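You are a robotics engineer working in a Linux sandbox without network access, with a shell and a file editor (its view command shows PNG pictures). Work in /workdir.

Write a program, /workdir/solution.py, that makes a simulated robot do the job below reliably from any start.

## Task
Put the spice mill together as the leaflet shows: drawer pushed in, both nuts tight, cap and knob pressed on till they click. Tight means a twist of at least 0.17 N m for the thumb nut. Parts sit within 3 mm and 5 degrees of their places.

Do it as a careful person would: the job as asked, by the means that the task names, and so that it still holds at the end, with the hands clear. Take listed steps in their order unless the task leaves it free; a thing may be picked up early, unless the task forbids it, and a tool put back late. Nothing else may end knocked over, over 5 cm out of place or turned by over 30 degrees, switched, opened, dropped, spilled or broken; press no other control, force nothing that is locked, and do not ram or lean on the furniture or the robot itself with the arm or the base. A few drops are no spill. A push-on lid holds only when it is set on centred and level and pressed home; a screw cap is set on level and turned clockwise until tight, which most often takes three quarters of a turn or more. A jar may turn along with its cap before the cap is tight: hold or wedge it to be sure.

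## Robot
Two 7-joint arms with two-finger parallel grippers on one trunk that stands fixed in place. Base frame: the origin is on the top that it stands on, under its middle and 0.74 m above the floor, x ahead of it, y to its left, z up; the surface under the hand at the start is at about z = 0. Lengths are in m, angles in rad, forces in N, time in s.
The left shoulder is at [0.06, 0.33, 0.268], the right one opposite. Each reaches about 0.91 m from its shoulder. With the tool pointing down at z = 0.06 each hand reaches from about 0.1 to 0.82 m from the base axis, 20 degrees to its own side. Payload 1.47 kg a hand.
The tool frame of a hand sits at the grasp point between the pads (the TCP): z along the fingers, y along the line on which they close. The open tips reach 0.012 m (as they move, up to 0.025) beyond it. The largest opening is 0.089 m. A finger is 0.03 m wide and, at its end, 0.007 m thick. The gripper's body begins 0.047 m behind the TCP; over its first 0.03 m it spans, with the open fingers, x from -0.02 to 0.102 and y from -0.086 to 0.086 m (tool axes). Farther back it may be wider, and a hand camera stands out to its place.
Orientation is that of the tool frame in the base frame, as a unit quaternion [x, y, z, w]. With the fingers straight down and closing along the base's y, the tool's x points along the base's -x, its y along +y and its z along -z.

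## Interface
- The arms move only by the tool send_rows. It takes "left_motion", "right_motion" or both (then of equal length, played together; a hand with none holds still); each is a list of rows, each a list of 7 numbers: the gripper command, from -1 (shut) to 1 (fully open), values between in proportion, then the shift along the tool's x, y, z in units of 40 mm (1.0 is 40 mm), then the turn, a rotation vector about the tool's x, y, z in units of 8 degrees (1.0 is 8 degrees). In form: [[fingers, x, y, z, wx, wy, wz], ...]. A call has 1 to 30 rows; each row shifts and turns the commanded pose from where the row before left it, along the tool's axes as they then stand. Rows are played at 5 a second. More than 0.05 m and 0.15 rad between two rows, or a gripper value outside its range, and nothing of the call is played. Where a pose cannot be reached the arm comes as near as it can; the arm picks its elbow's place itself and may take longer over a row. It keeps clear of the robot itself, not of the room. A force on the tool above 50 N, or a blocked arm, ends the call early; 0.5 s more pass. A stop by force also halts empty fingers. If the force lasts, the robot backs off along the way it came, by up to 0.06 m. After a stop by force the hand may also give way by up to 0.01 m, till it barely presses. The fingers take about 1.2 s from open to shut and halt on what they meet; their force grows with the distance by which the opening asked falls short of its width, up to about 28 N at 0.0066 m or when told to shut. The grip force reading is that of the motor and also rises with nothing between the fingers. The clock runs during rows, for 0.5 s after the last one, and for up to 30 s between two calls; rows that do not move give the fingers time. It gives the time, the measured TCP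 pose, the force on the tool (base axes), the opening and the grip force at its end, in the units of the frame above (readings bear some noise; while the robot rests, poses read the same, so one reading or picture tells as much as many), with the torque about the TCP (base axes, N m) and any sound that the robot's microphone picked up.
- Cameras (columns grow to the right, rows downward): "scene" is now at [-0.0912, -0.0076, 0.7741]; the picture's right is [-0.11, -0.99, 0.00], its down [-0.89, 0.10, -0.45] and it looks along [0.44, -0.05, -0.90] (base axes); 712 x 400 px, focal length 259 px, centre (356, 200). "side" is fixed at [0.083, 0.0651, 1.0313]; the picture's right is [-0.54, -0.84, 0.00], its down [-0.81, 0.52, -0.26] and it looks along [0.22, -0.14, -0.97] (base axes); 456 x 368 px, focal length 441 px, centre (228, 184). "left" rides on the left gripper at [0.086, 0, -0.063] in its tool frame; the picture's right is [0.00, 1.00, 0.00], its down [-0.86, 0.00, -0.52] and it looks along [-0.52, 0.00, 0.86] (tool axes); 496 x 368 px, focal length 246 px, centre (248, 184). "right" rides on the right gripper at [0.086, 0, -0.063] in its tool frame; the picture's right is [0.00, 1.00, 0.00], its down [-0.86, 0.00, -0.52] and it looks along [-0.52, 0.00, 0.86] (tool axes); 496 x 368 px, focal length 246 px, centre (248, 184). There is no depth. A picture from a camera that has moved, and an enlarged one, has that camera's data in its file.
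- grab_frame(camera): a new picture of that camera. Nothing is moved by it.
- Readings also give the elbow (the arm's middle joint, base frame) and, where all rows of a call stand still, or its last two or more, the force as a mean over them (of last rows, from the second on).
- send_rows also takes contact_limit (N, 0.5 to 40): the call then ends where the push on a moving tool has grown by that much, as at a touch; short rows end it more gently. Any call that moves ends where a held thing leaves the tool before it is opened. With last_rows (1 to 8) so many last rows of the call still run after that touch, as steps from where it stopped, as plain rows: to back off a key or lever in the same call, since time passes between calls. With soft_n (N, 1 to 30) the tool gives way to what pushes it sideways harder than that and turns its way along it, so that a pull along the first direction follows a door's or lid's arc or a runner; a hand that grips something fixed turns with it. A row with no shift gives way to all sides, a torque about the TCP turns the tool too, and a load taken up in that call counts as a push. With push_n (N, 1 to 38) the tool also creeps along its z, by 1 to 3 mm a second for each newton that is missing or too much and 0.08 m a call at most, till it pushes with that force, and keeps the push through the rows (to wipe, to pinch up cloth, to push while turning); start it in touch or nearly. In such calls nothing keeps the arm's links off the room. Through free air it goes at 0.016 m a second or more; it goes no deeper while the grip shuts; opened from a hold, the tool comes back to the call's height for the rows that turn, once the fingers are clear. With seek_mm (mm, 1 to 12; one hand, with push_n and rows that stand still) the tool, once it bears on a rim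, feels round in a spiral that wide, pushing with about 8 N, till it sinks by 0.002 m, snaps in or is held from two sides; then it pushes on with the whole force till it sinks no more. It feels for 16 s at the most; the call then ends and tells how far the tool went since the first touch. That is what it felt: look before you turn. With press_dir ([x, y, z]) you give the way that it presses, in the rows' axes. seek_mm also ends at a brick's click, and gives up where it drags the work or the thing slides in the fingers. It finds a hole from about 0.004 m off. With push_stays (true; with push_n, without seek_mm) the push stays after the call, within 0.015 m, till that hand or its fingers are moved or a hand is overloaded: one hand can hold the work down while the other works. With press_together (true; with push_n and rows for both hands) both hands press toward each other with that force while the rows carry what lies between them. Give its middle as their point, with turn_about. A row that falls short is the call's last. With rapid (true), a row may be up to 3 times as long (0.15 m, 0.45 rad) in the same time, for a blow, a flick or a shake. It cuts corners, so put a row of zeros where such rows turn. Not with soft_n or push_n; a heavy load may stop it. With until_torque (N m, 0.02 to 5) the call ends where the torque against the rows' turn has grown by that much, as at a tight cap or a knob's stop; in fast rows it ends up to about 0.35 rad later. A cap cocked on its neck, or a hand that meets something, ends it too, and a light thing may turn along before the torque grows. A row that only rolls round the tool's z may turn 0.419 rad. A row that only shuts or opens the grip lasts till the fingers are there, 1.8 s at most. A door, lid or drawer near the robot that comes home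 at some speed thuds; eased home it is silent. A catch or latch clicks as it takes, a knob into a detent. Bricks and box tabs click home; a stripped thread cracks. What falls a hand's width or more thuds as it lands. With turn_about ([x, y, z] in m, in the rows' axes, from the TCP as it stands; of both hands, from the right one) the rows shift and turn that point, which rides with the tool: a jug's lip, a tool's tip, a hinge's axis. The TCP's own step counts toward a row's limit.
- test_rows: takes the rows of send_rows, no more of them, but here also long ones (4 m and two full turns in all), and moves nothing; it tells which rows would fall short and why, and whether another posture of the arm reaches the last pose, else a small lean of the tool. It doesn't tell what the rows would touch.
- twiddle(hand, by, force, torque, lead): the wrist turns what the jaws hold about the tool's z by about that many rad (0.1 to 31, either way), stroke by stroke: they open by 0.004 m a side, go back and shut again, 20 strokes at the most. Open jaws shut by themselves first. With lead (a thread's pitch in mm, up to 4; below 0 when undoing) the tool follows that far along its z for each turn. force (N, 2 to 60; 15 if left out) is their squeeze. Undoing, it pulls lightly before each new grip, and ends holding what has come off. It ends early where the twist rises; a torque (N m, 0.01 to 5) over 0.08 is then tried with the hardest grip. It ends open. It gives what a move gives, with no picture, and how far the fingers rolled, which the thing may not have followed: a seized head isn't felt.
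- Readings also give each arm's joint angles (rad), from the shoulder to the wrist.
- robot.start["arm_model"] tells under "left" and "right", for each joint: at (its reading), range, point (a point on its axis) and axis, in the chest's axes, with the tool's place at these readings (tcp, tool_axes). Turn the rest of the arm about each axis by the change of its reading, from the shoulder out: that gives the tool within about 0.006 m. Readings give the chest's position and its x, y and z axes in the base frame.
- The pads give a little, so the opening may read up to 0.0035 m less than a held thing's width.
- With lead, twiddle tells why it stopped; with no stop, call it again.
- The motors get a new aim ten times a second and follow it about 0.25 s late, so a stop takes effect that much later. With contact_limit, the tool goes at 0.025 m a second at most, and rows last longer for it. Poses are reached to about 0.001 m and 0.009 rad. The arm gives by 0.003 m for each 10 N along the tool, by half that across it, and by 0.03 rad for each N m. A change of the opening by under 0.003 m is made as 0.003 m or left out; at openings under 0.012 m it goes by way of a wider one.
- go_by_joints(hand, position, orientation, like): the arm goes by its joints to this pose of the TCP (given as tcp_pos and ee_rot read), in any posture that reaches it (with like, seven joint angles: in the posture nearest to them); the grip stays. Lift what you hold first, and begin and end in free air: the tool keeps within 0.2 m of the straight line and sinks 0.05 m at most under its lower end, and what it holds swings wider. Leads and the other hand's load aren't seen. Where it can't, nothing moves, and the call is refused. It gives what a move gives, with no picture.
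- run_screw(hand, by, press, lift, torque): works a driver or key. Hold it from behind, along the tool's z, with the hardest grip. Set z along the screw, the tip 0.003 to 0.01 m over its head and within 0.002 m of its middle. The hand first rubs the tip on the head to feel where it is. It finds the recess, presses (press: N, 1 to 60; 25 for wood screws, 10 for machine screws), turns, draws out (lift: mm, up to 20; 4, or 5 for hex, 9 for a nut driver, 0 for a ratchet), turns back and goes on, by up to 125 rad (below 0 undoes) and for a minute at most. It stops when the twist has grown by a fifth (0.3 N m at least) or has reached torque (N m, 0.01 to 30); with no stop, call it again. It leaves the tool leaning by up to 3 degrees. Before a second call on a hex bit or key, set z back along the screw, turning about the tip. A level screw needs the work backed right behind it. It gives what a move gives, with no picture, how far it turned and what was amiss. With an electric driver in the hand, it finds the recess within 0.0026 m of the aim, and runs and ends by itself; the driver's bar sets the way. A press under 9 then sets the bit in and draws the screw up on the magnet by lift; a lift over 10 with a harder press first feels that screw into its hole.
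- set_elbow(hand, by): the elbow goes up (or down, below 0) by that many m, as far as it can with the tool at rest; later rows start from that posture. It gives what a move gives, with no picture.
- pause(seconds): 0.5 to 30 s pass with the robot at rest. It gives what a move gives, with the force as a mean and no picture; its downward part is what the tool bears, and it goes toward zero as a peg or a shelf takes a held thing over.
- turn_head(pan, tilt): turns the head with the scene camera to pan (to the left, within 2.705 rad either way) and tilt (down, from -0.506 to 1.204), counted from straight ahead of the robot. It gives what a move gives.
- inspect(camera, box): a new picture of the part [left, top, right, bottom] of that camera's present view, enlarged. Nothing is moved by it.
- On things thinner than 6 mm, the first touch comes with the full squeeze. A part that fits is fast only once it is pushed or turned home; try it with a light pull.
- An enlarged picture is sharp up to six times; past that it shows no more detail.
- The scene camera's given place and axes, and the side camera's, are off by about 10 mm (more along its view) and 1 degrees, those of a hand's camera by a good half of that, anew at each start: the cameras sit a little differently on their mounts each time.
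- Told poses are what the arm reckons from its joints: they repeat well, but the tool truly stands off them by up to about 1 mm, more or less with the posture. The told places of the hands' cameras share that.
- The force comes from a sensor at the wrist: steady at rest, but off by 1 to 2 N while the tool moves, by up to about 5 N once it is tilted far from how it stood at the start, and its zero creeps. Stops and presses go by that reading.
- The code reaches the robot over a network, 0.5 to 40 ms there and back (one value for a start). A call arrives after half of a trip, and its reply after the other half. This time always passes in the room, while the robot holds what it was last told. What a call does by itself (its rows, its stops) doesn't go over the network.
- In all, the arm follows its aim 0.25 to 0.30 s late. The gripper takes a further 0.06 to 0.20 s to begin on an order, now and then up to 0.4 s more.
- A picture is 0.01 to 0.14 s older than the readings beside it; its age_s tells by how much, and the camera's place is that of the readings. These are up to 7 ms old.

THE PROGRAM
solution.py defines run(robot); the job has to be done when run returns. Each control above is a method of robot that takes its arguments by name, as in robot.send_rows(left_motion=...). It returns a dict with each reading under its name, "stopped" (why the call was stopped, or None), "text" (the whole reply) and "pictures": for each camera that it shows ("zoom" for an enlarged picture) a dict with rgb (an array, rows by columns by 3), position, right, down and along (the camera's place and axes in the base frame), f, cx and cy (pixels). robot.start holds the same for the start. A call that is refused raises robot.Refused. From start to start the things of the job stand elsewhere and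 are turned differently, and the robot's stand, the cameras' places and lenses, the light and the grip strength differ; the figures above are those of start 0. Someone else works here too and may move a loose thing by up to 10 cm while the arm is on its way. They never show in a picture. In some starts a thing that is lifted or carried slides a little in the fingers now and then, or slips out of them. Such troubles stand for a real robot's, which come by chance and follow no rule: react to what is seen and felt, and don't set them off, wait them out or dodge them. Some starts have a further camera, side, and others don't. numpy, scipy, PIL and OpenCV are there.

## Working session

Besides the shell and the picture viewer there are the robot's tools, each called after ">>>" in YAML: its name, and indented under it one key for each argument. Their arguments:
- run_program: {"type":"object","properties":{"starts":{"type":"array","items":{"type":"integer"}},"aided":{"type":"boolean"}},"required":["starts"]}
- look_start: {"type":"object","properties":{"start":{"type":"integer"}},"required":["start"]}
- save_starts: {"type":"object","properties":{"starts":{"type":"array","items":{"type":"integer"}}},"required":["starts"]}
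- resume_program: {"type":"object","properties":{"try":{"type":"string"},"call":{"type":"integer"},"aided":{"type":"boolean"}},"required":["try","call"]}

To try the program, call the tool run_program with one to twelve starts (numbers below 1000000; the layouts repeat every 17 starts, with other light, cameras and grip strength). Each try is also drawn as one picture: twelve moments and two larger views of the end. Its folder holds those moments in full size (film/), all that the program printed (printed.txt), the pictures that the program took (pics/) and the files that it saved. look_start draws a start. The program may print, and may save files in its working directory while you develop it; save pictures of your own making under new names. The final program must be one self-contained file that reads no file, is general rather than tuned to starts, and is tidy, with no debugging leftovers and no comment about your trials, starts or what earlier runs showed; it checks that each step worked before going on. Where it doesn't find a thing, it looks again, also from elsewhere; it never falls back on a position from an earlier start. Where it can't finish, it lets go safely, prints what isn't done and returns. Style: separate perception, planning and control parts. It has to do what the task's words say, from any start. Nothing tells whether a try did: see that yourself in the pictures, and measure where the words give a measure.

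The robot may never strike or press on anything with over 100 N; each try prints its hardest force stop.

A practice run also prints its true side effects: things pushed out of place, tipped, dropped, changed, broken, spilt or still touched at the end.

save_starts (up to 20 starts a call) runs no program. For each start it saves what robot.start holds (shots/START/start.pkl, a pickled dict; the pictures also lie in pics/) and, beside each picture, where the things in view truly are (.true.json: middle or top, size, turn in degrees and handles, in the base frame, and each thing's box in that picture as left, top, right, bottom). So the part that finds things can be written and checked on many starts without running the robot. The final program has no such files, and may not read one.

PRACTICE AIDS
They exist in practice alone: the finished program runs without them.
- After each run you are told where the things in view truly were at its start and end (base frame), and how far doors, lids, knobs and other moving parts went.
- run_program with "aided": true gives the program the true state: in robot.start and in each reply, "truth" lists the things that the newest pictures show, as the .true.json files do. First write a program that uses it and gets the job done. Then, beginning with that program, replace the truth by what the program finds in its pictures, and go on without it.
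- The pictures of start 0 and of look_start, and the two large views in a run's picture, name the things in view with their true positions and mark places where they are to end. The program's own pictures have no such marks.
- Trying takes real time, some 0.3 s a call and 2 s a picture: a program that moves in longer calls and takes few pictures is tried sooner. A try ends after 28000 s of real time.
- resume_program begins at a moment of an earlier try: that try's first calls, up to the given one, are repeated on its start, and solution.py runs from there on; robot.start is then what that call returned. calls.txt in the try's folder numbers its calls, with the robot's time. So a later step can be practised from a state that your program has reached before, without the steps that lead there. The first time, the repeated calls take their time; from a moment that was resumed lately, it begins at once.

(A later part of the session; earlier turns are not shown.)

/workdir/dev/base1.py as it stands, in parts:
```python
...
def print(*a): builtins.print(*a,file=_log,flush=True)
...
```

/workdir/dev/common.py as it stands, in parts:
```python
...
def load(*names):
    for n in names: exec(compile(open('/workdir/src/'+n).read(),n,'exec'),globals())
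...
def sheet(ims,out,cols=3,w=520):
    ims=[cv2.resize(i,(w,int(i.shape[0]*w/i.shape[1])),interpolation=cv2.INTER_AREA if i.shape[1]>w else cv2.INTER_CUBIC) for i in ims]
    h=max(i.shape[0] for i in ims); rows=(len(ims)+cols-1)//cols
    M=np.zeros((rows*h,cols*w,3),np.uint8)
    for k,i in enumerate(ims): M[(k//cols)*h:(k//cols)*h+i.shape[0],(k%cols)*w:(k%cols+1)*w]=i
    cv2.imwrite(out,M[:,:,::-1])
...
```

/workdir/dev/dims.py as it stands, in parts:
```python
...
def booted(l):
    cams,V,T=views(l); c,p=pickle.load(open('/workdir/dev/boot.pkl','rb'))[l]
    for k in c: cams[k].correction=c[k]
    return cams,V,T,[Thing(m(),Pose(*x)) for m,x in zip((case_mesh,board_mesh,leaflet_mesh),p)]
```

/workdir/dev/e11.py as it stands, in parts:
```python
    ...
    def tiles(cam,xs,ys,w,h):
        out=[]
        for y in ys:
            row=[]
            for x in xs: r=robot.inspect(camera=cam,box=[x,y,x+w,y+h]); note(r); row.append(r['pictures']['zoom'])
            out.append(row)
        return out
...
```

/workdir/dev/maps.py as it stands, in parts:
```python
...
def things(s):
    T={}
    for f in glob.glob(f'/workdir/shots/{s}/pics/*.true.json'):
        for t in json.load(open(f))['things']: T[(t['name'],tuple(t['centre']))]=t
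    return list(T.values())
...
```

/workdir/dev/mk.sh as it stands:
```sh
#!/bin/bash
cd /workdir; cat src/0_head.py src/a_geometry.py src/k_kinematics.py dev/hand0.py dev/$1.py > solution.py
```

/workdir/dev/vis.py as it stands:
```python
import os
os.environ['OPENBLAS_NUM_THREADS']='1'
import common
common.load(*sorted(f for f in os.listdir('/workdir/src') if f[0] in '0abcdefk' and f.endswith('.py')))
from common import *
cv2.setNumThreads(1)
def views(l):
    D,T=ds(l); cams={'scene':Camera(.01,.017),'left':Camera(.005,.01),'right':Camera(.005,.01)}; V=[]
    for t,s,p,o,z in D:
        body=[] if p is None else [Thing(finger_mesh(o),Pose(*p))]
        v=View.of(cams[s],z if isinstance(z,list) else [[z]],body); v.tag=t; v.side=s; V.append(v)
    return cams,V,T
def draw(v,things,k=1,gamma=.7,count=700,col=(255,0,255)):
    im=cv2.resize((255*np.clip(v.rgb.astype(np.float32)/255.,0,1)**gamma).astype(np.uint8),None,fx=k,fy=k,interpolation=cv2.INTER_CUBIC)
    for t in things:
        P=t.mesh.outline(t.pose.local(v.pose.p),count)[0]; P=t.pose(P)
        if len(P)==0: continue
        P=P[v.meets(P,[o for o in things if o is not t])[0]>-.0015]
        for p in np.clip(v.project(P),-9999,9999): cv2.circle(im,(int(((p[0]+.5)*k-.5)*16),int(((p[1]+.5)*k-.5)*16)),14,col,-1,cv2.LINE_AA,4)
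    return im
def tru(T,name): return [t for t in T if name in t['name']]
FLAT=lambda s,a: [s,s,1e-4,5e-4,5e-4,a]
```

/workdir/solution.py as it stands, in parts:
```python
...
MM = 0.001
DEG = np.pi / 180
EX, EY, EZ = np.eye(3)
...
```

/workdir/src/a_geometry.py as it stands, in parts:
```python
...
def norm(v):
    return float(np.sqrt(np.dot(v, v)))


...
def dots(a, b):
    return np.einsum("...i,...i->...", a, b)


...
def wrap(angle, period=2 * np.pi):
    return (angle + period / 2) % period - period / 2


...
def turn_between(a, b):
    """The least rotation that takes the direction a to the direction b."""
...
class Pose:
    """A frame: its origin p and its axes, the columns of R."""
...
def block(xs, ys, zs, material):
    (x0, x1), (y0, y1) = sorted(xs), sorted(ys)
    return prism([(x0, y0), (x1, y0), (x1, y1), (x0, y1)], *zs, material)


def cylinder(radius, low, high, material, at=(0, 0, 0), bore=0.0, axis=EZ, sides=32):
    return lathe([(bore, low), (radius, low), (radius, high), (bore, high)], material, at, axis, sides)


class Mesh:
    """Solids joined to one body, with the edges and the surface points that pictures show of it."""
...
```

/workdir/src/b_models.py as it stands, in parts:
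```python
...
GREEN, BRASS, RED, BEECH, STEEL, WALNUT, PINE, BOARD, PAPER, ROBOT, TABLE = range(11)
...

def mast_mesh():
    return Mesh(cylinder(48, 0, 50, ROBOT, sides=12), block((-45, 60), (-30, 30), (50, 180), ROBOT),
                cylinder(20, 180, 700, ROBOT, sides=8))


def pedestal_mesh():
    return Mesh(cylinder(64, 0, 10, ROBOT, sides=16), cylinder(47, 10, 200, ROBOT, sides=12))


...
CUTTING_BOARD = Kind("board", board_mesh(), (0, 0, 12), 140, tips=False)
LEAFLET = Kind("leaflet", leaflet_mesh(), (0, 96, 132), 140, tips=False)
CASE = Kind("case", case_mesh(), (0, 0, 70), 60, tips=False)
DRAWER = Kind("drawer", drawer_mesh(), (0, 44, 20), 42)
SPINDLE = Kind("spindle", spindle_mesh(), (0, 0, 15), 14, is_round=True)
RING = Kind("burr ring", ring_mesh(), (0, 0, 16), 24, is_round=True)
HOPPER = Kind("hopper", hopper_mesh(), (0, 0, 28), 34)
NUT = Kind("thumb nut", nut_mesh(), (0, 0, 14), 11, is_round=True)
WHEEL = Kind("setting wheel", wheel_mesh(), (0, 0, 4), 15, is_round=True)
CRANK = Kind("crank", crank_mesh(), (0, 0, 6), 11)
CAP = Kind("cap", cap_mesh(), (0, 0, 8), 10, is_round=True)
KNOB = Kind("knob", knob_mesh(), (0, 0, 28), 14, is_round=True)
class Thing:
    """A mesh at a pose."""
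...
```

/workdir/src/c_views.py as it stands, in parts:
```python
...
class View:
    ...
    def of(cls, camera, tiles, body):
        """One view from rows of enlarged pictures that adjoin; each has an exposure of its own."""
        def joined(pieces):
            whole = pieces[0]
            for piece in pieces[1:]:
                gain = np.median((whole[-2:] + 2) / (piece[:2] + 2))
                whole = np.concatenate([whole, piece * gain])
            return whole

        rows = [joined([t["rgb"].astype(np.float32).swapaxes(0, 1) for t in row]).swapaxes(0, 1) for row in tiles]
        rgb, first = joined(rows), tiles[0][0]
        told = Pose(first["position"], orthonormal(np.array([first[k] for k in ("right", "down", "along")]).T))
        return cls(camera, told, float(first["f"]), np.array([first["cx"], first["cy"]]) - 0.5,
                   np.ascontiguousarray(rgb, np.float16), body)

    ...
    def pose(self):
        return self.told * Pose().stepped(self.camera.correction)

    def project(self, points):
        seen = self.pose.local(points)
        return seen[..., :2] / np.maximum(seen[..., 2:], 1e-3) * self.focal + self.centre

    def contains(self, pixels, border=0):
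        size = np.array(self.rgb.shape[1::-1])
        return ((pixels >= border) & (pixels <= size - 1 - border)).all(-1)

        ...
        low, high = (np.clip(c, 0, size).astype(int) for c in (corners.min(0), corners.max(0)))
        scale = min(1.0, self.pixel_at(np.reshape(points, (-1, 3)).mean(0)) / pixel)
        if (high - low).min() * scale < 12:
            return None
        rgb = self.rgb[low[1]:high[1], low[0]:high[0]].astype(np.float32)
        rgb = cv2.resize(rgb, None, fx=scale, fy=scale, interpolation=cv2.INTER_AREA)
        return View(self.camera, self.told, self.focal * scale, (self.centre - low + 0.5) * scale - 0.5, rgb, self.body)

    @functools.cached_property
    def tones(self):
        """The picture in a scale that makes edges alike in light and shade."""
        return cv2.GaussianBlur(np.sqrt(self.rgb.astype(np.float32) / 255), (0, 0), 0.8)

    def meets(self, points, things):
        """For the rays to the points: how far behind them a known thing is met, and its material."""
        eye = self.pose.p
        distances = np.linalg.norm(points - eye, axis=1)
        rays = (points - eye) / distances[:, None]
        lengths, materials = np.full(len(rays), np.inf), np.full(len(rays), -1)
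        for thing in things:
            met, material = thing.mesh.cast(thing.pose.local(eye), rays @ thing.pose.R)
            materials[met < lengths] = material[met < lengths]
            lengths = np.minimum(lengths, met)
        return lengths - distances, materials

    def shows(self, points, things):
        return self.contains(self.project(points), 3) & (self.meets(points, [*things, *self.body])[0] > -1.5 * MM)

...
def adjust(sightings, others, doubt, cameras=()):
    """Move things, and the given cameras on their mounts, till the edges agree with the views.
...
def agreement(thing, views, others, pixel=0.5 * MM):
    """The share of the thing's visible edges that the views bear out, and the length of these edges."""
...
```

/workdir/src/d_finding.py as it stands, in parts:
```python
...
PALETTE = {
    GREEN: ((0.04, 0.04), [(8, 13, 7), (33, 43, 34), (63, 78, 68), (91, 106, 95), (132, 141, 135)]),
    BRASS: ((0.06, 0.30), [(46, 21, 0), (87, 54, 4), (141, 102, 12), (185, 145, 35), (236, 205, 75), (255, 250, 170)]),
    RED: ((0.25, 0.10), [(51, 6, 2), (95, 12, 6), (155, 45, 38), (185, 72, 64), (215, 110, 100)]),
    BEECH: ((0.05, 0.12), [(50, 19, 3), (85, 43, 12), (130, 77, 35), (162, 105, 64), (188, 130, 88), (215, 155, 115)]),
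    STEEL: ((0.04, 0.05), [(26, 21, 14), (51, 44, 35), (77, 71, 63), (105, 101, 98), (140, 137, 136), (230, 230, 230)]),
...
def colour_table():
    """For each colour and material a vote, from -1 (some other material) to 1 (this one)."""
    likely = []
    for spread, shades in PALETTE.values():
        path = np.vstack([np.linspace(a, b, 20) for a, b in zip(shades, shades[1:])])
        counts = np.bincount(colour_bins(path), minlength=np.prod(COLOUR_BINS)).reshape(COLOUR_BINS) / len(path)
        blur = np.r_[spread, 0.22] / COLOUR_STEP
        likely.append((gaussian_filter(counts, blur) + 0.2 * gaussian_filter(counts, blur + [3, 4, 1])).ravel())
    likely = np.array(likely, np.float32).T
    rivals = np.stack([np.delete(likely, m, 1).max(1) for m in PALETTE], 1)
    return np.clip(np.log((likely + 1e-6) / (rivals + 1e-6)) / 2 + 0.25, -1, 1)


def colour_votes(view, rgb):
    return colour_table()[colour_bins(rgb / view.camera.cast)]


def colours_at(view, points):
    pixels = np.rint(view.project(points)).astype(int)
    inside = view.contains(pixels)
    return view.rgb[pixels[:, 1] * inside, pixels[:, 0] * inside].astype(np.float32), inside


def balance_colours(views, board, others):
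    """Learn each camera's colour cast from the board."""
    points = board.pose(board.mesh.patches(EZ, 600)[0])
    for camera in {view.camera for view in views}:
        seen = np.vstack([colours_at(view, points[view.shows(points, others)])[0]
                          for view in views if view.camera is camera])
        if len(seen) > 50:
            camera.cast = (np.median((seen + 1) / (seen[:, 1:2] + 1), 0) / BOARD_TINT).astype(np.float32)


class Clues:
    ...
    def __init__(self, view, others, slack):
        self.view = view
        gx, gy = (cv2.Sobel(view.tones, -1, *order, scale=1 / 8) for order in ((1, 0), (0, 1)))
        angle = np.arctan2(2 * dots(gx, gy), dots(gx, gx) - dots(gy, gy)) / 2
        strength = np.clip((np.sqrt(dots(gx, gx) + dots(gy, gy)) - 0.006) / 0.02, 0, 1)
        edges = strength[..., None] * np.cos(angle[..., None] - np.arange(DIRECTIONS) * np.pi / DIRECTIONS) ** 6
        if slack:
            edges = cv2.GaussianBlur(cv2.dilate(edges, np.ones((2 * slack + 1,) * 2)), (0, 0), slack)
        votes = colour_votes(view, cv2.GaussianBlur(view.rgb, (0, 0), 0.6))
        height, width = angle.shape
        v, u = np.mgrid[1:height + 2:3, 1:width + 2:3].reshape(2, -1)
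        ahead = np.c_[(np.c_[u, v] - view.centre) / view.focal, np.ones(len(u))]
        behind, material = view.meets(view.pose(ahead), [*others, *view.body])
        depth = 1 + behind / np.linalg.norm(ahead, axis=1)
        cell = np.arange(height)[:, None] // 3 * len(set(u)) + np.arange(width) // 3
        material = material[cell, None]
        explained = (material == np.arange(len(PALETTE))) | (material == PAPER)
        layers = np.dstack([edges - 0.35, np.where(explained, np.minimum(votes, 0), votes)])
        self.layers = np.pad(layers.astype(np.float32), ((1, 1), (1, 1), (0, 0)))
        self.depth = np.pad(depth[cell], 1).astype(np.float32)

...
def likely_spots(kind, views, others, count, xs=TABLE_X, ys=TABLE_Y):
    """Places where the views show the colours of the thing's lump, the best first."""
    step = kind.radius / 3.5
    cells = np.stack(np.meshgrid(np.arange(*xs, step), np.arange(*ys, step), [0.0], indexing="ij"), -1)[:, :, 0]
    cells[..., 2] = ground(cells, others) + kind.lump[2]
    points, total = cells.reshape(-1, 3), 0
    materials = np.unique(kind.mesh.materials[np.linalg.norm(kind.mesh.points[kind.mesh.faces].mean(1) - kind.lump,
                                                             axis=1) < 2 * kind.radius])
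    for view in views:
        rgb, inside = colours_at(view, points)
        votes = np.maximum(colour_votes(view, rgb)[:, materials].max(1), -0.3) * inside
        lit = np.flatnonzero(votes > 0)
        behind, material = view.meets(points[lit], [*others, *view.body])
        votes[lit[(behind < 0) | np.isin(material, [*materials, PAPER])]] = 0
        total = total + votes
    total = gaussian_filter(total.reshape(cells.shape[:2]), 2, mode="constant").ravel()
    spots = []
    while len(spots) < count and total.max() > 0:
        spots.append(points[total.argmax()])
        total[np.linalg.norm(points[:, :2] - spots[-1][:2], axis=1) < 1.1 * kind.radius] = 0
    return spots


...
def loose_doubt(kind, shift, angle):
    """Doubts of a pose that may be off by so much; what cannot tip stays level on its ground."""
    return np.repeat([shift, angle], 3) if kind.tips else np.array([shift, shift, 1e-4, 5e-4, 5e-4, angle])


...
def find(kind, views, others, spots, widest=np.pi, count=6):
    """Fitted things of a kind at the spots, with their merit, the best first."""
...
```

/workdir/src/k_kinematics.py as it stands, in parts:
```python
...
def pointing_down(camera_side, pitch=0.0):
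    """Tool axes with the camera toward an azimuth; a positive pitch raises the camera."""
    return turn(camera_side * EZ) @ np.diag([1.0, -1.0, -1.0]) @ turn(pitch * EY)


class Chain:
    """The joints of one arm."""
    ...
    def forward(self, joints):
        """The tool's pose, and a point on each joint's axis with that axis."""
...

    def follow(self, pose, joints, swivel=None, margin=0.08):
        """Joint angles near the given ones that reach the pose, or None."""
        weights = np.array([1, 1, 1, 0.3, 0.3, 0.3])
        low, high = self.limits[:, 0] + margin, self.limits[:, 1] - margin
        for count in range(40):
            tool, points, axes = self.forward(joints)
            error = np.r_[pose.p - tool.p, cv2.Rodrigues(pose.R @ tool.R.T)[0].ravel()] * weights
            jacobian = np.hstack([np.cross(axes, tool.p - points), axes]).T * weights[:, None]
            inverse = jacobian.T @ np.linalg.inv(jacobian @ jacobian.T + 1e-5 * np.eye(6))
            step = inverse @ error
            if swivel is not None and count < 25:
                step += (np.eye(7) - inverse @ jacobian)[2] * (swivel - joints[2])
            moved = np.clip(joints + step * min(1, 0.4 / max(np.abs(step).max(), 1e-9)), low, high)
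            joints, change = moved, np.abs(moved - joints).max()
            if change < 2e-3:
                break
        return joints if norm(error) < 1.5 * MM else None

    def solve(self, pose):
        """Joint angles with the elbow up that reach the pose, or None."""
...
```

View /workdir/pics/m.png

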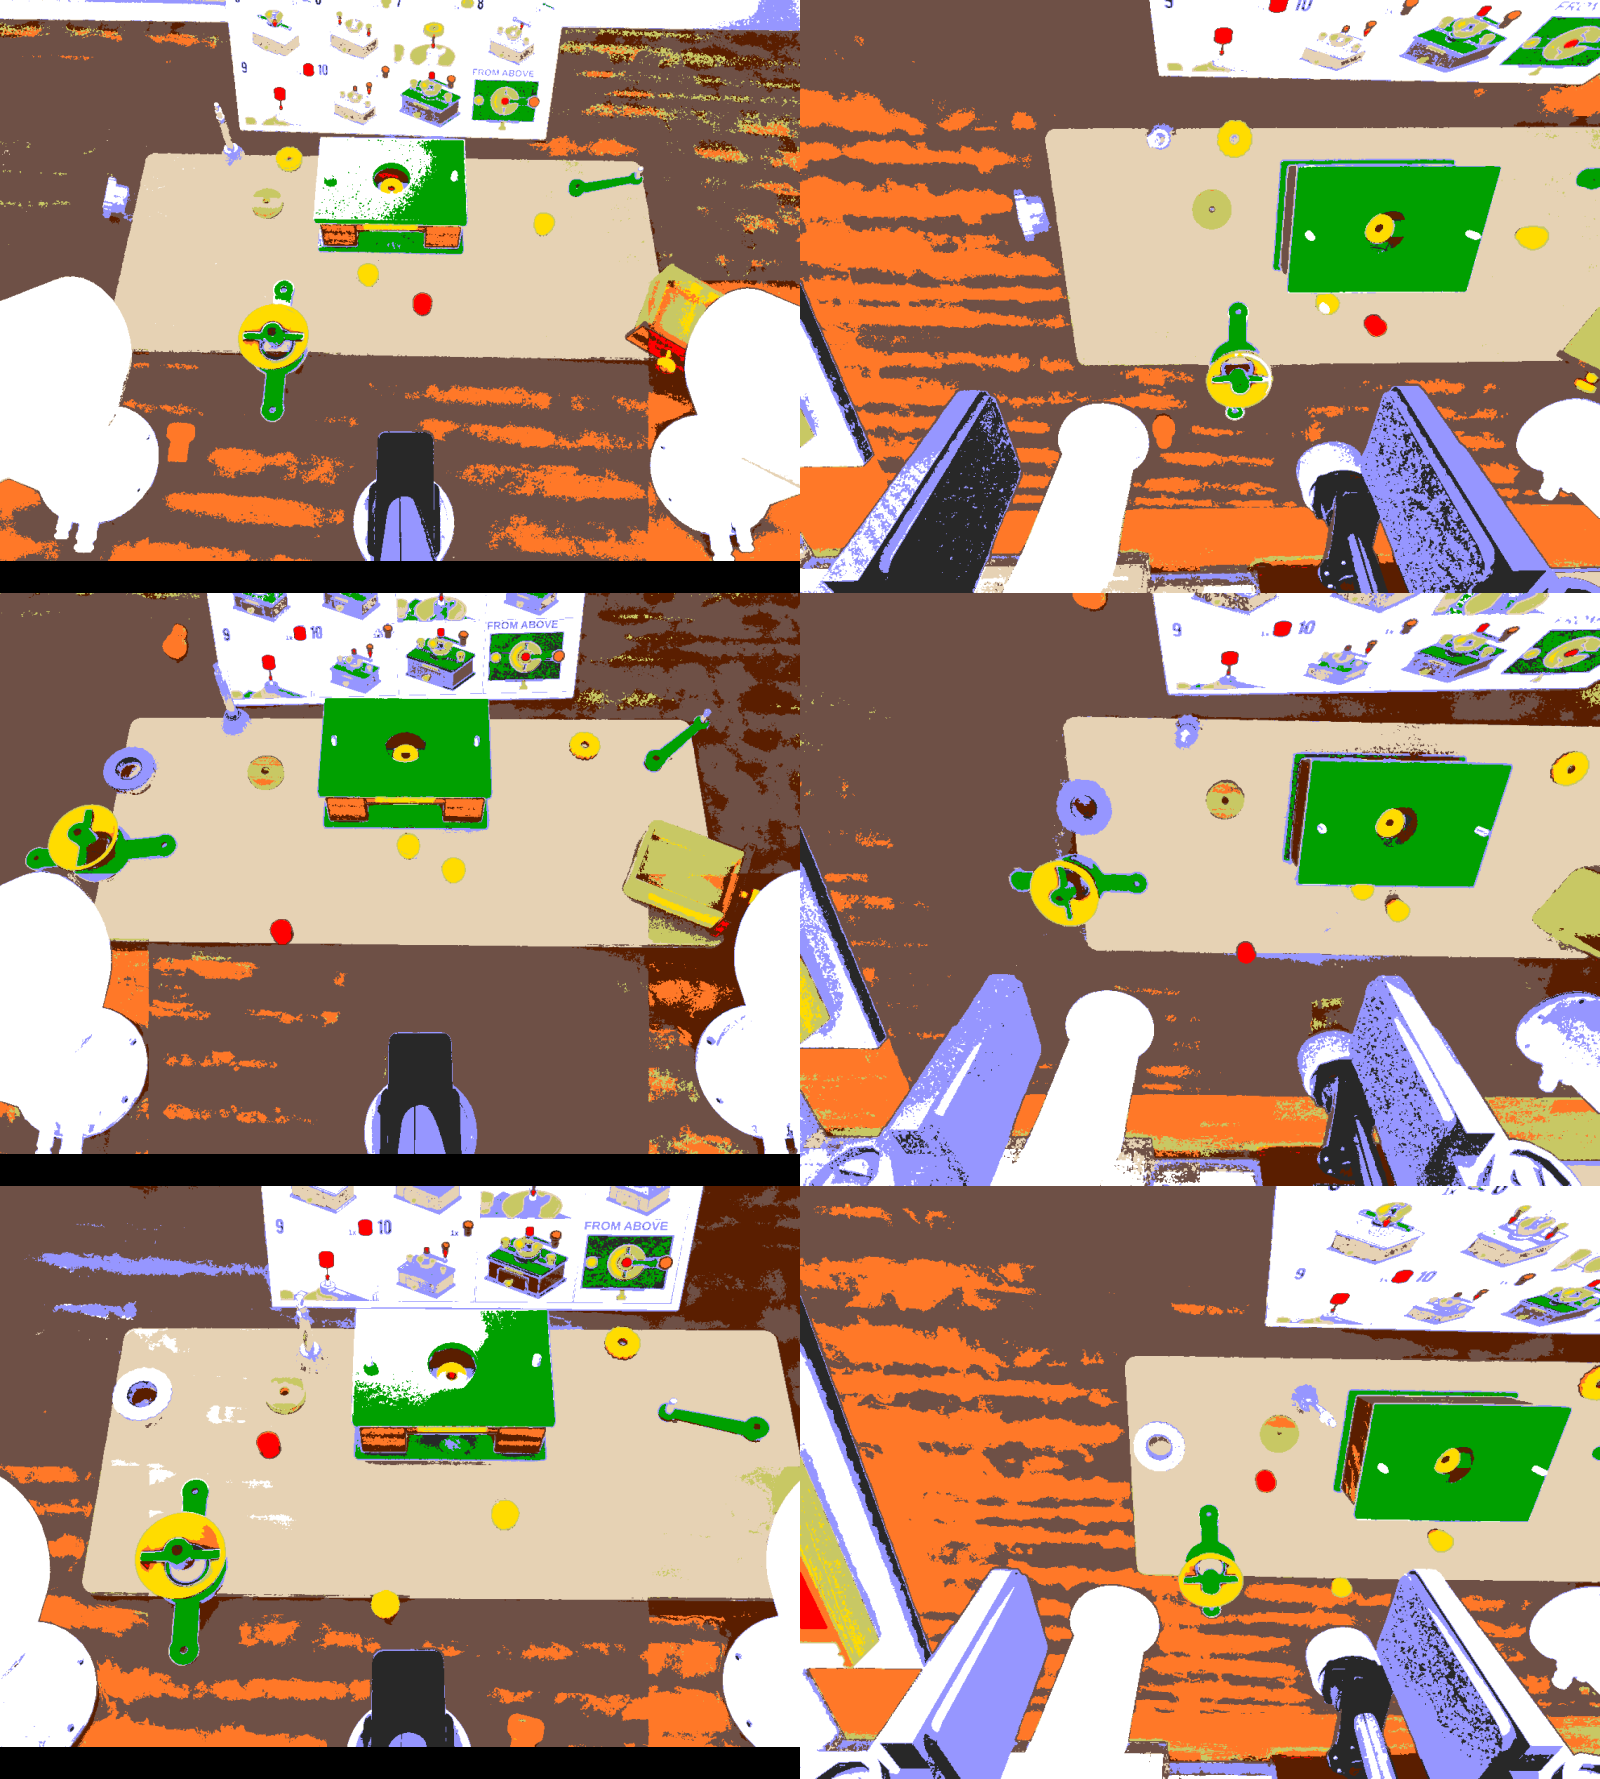

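```bash
cd /workdir; python3 - <<'E'
s=open('src/c_views.py').read()
i=s.index('        """One view from rows'); j=s.index('        told = Pose(first')
s=s[:i]+'''        """One view from rows of enlarged pictures that adjoin."""
        rgb, first = np.vstack([np.hstack([tile["rgb"] for tile in row]) for row in tiles]), tiles[0][0]
'''+s[j:]
s=s.replace('''np.array([first["cx"], first["cy"]]) - 0.5,
                   np.ascontiguousarray(rgb, np.float16), body)''','''np.array([first["cx"], first["cy"]]) - 0.5, rgb, body)''')
s=s.replace('''    def meets(self''','''    def edges(self):
        """The strength of the edge at each pixel, and the direction across it."""
        gx, gy = (cv2.Sobel(self.tones, -1, *order, scale=1 / 8) for order in ((1, 0), (0, 1)))
        xx, xy, yy = dots(gx, gx), dots(gx, gy), dots(gy, gy)
        return np.clip((np.sqrt(xx + yy) - 0.006) / 0.02, 0, 1), np.arctan2(2 * xy, xx - yy) / 2

    @functools.cached_property
    def near_edge(self):
        return cv2.dilate((self.edges()[0] > 0.5).astype(np.uint8), np.ones((5, 5)))

    def read(self, layer, points):
        """What a layer of the picture's size holds at the points, and which of them are in the picture."""
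        pixels = np.rint(self.project(points)).astype(int)
        inside = self.contains(pixels)
        return layer[pixels[:, 1] * inside, pixels[:, 0] * inside].astype(np.float32), inside

    def meets(self''')
s=s.replace('''    @functools.cached_property
    def tones(self):''','''    @functools.cached_property
    def tones(self):''')
open('src/c_views.py','w').write(s)
s=open('src/d_finding.py').read()
s=s[:s.index('def colours_at')]+s[s.index('def balance_colours'):]
s=s.replace('colours_at(view, points[view.shows(points, others)])[0]','view.read(view.rgb, points[view.shows(points, others)])[0]')
i=s.index('        gx, gy = (cv2.Sobel'); j=s.index('        edges = strength')
s=s[:i]+'        strength, angle = view.edges()\n'+s[j:]
s=s.replace("(132, 141, 135)]","(128, 138, 131), (165, 168, 165)]")
s=s.replace('''    rivals = np.stack([np.delete(likely, m, 1).max(1) for m in PALETTE], 1)
''','''    common = likely * [1 if m in (TABLE, BOARD) else 0 if m in (PAPER, ROBOT) else 0.25 for m in PALETTE]
    rivals = np.stack([np.delete(common, m, 1).max(1) for m in PALETTE], 1)
''').replace('''/ 2 + 0.25, -1, 1)''','''/ 2, -1, 1).astype(np.float32)''')
s=s.replace('rgb, inside = colours_at(view, points)','rgb, inside = view.read(view.rgb, points)')
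s=s.replace('''        total = total + votes
    total = gaussian_filter(total.reshape(cells.shape[:2]), 2, mode="constant").ravel()
''','''        edged = view.read(view.near_edge, points)[0] if kind.tips else np.ones(len(points))
        total = total + smooth(votes) * np.minimum(smooth(edged) / 0.3, 1)
''').replace('''    step = kind.radius / 3.5
''','''    def smooth(values):
        return gaussian_filter(values.reshape(cells.shape[:2]), 2, mode="constant").ravel()

    step = kind.radius / 3.5
''')
open('src/d_finding.py','w').write(s)
s=open('src/k_kinematics.py').read()
s+='''

def limb(start, end, radius):
    """A thing that stands for one link of an arm."""
    return Thing(Mesh(cylinder(radius / MM, -0.6 * radius / MM, (norm(end - start) + 0.6 * radius) / MM, ROBOT, sides=8)),
                 Pose(start, turn_between(EZ, end - start + 1e-9 * EZ)))
'''
open('src/k_kinematics.py','w').write(s)
E
cat > dev/t.py <<'E'
from dims import *
cams,V,T,(c,b,lf)=booted(3); ms=[v for v in V if v.tag in('mast','head','survey')]
st=pickle.load(open('/workdir/shots/0/start.pkl','rb'))
body=[Thing(mast_mesh(),Pose())]+[Thing(pedestal_mesh(),Pose([.06,y,0])) for y in(.33,-.33)]
arms=[]
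for s,g in(('left',1),('right',-1)):
    ch=Chain(st['arm_model'][s],Pose([0,0,.268])); q=ch.solve(Pose([.30,g*.46,.38],pointing_down(0))); t,P,A=ch.forward(q)
    arms+=[limb(P[0]-.06*EZ,P[0],.065),limb(P[0],P[2],.06),limb(P[3],P[4],.055),limb(P[4],P[6],.05),limb(P[6],t([0,0,-.06]),.05)]
sheet([draw(ms[0],body+arms,count=900)]+[draw(v,body,2,.45) for v in ms if v.tag=='mast']+[draw(ms[3],body,1,.45)],'/workdir/pics/m.png',2,900)
E
cd dev; python3 t.py
```

```text
(no output)
```

View /workdir/pics/m.png

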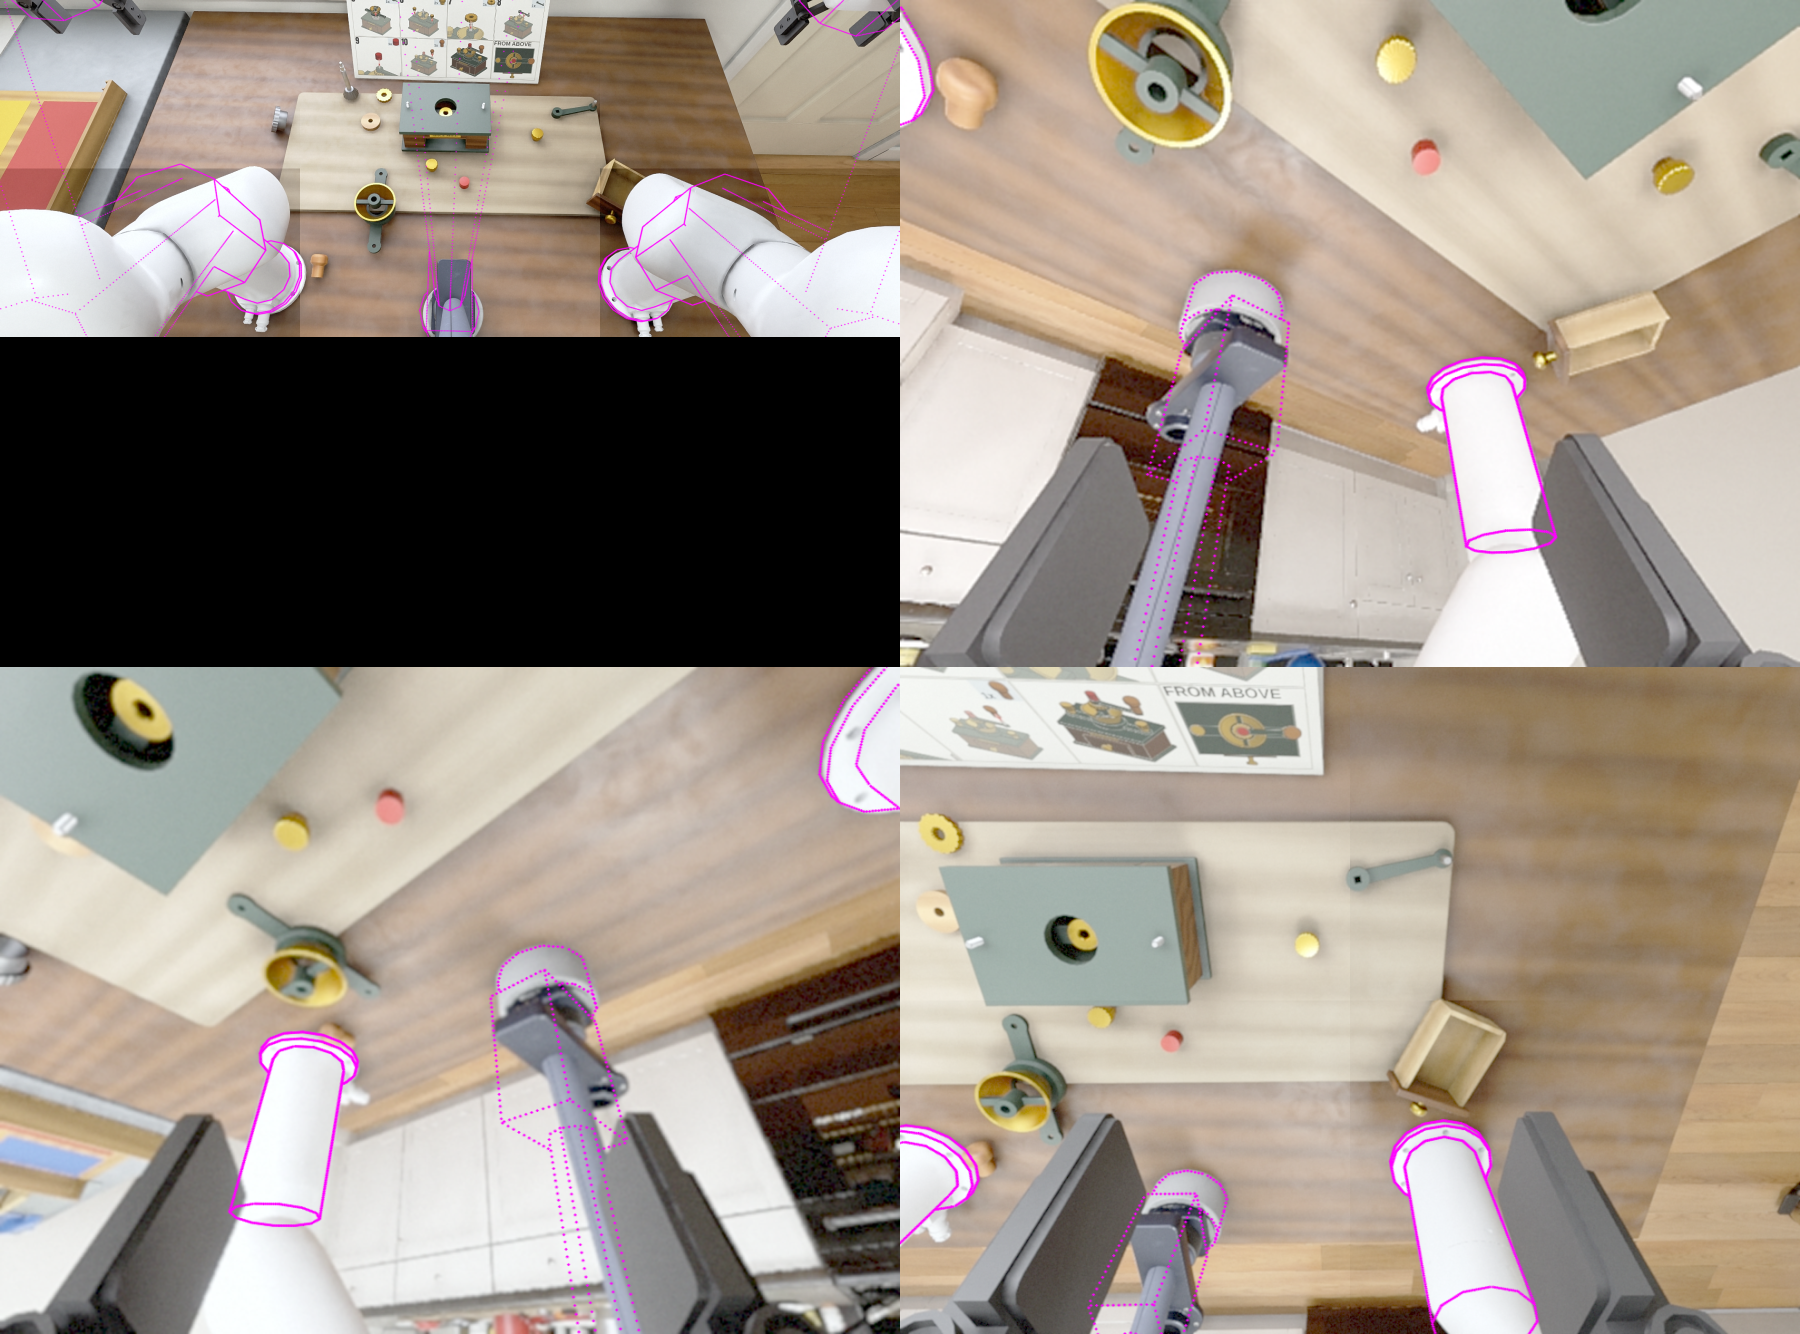

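```bash
cd /workdir; python3 - <<'E'
s=open('src/b_models.py').read()
i=s.index('def mast_mesh'); j=s.index('def pedestal_mesh')
s=s[:i]+'''def mast_mesh():
    return Mesh(cylinder(49, 0, 46, ROBOT, sides=12), block((-90, 58), (-32, 32), (46, 108), ROBOT),
                cylinder(19, 0, 420, ROBOT, (-3, 0, 105), axis=(-0.16, 0, 1), sides=8))


'''+s[j:]
open('src/b_models.py','w').write(s)
s=open('src/k_kinematics.py').read()
s=s.replace('''    def follow(self''','''    def limbs(self, joints):
        """The links from the shoulder to the gripper, each as its two ends and its radius."""
        tool, points, axes = self.forward(joints)
        shoulder = points[0] - np.sign(points[0, 1]) * 55 * MM * axes[1]
        forearm = points[4] + axes[4] * (points[3] - points[4]) @ axes[4] * 0.75
        knees = [points[0] - 70 * MM * EZ, shoulder, points[0] + 0.7 * (points[2] - points[0]), points[3], forearm,
                 points[4], points[6] - 70 * MM * tool.R[:, 2], tool([0, 0, -0.13])]
        return list(zip(knees, knees[1:], np.array([56, 56, 58, 58, 52, 52, 45]) * MM))

    def follow(self''').replace("points[4] + axes[4] * (points[3] - points[4]) @ axes[4] * 0.75","points[4] + axes[4] * (axes[4] @ (points[3] - points[4])) * 0.75")
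open('src/k_kinematics.py','w').write(s)
E
cat > dev/surv.py <<'E'
from dims import *
import io, contextlib
st=pickle.load(open('/workdir/shots/0/start.pkl','rb')); CH={s:Chain(st['arm_model'][s],Pose([0,0,.268])) for s in('left','right')}
STAT=[Thing(mast_mesh(),Pose())]+[Thing(pedestal_mesh(),Pose([.06,y,0])) for y in(.33,-.33)]
KIND={'mill drawer':DRAWER,'cone spindle':SPINDLE,'burr ring':RING,'mill hopper':HOPPER,'thumb nut':NUT,'setting wheel':WHEEL,'mill crank':CRANK,'spindle cap':CAP,'crank knob':KNOB,'spice mill case':CASE,'spice mill board':CUTTING_BOARD,'spice mill leaflet':LEAFLET}
def bodies(l,V):
    for v,(t,s,p,o,z) in zip(V,ds(l)[0]):
        P={k:Pose([.30,g*.46,.38],pointing_down(0)) for k,g in(('left',1),('right',-1))}
        if p is not None: P[s]=Pose(*p)
        if t in('head','survey'): v.body=v.body+[limb(*x) for k in P for x in CH[k].limbs(CH[k].solve(P[k]))[:5]]
def judge(th,T):
    c=[t for t in T if KIND[t['name']] is th.kind]
    if not c: return 0,0,0
    t=min(c,key=lambda t:norm(th.middle-t['centre']))
    return norm(th.middle-t['centre'])*1000,abs(th.pose.tilt/DEG-t['tilt']),0 if th.kind.is_round else abs(wrap(th.pose.yaw-t['yaw']*DEG,np.pi if th.kind is HOPPER else 2*np.pi))/DEG
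def run(l,pic=False):
    t0=time.time(); cams,V,T=views(l); bodies(l,V); wide=[v for v in V if v.tag in('head','survey')]; things=list(STAT); txt=f'{l:2d}'
    def one(kind,n,widest=np.pi,vs=wide):
        nonlocal txt; t1=time.time()
        f=find(kind,vs,things,likely_spots(kind,wide,things,n),widest)
        if not f: txt+=f' {kind.name[-4:]}:NONE'; return
        m,th=f[0]; e=judge(th,T); a=agreement(th,vs,things)[0]; bad=e[0]>(4 if kind.tips else 25) or e[1]>12 or e[2]>5
        far=[x for x,o in f[1:] if norm(o.middle-th.middle)>kind.radius*1.5]
        txt+=f' {kind.name[-4:]}:{m:.0f}/{max(far,default=0):.0f},{a:.2f}'+(f'[BAD {e[0]:.0f} {e[1]:.0f} {e[2]:.0f}]' if bad else '')+(f'({time.time()-t1:.0f}s)' if time.time()-t1>3 else ''); things.append(th); return th
    b=one(CUTTING_BOARD,3); balance_colours(wide,b,things[:3]); lf=one(LEAFLET,3); c=one(CASE,2)
    cams2=pickle.load(open('boot.pkl','rb'))[l][0]
    for k in cams: cams[k].correction=cams2[k]
    for th in(b,lf,c): adjust([(th,wide,loose_doubt(th.kind,.02,.05),.6*MM)],things,.02)
    txt+=' |%.1f %.1f %.1f|'%tuple(judge(th,T)[0] for th in(b,lf,c))
    for kind,n,w in((HOPPER,2,.4),(DRAWER,3,.4),(CRANK,5,.4),(RING,3,np.pi),(SPINDLE,4,1.9),(WHEEL,4,np.pi/2),(NUT,4,np.pi),(NUT,3,np.pi),(CAP,2,np.pi),(KNOB,8,np.pi)): one(kind,n,w)
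    print(txt,round(time.time()-t0),flush=True)
    if pic: sheet([draw(wide[0],things[3:])[:,450:1700],*[draw(v,things[3:]) for v in wide[1:]]],'/workdir/pics/m.png',2,1000)
if __name__=='__main__':
    for l in map(int,sys.argv[1:]): run(l,len(sys.argv)==2)
E
cd dev; python3 surv.py 3
```

```text
 3 oard:15/0,0.36 flet:7/0,0.45 case:26/0,0.32[BAD 5 0 177] |4.2 8.0 0.6| pper:37/0,0.61 awer:24/0,0.70 rank:39/-0,0.62[BAD 4 3 0](3s) ring:6/6,0.34[BAD 347 108 0] ndle:16/16,0.20[BAD 644 2 0](4s) heel:16/6,0.67  nut:26/19,0.66  nut:19/0,0.61 cap:22/0,0.70 knob:22/0,0.68(5s) 24
```

```bash
cd /workdir/dev; cat > t.py <<'E'
from surv import *
l=int(sys.argv[1]); cams,V,T,(c,b,lf)=booted(l); bodies(l,V); wide=[v for v in V if v.tag in('head','survey')]; things=STAT+[Thing.of(k,t.pose) for k,t in zip((CASE,CUTTING_BOARD,LEAFLET),(c,b,lf))]; balance_colours(wide,b,things[:4])
for kind in(RING,SPINDLE):
    sp=likely_spots(kind,wide,things,6); print(kind.name,[t['centre'] for t in T if KIND[t['name']] is kind]); print(np.array(sp).T)
sheet([np.dstack([(colour_votes(v,v.rgb.astype(np.float32))[...,STEEL]*127+127).astype(np.uint8)]*3) for v in wide],'/workdir/pics/m.png',2,900)
E
python3 t.py 3
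```

```text
burr ring [[0.386, 0.372, 0.024]]
[[ 0.091  0.112  0.064  0.078  0.105  0.119]
 [ 0.285  0.306  0.278 -0.277 -0.298 -0.325]
 [ 0.016  0.016  0.016  0.016  0.016  0.016]]
spindle [[0.461, 0.231, 0.067]]
[[0.088 0.1   0.072 0.056 0.116 0.04 ]
 [0.28  0.292 0.276 0.272 0.312 0.276]
 [0.015 0.015 0.015 0.015 0.015 0.015]]
```

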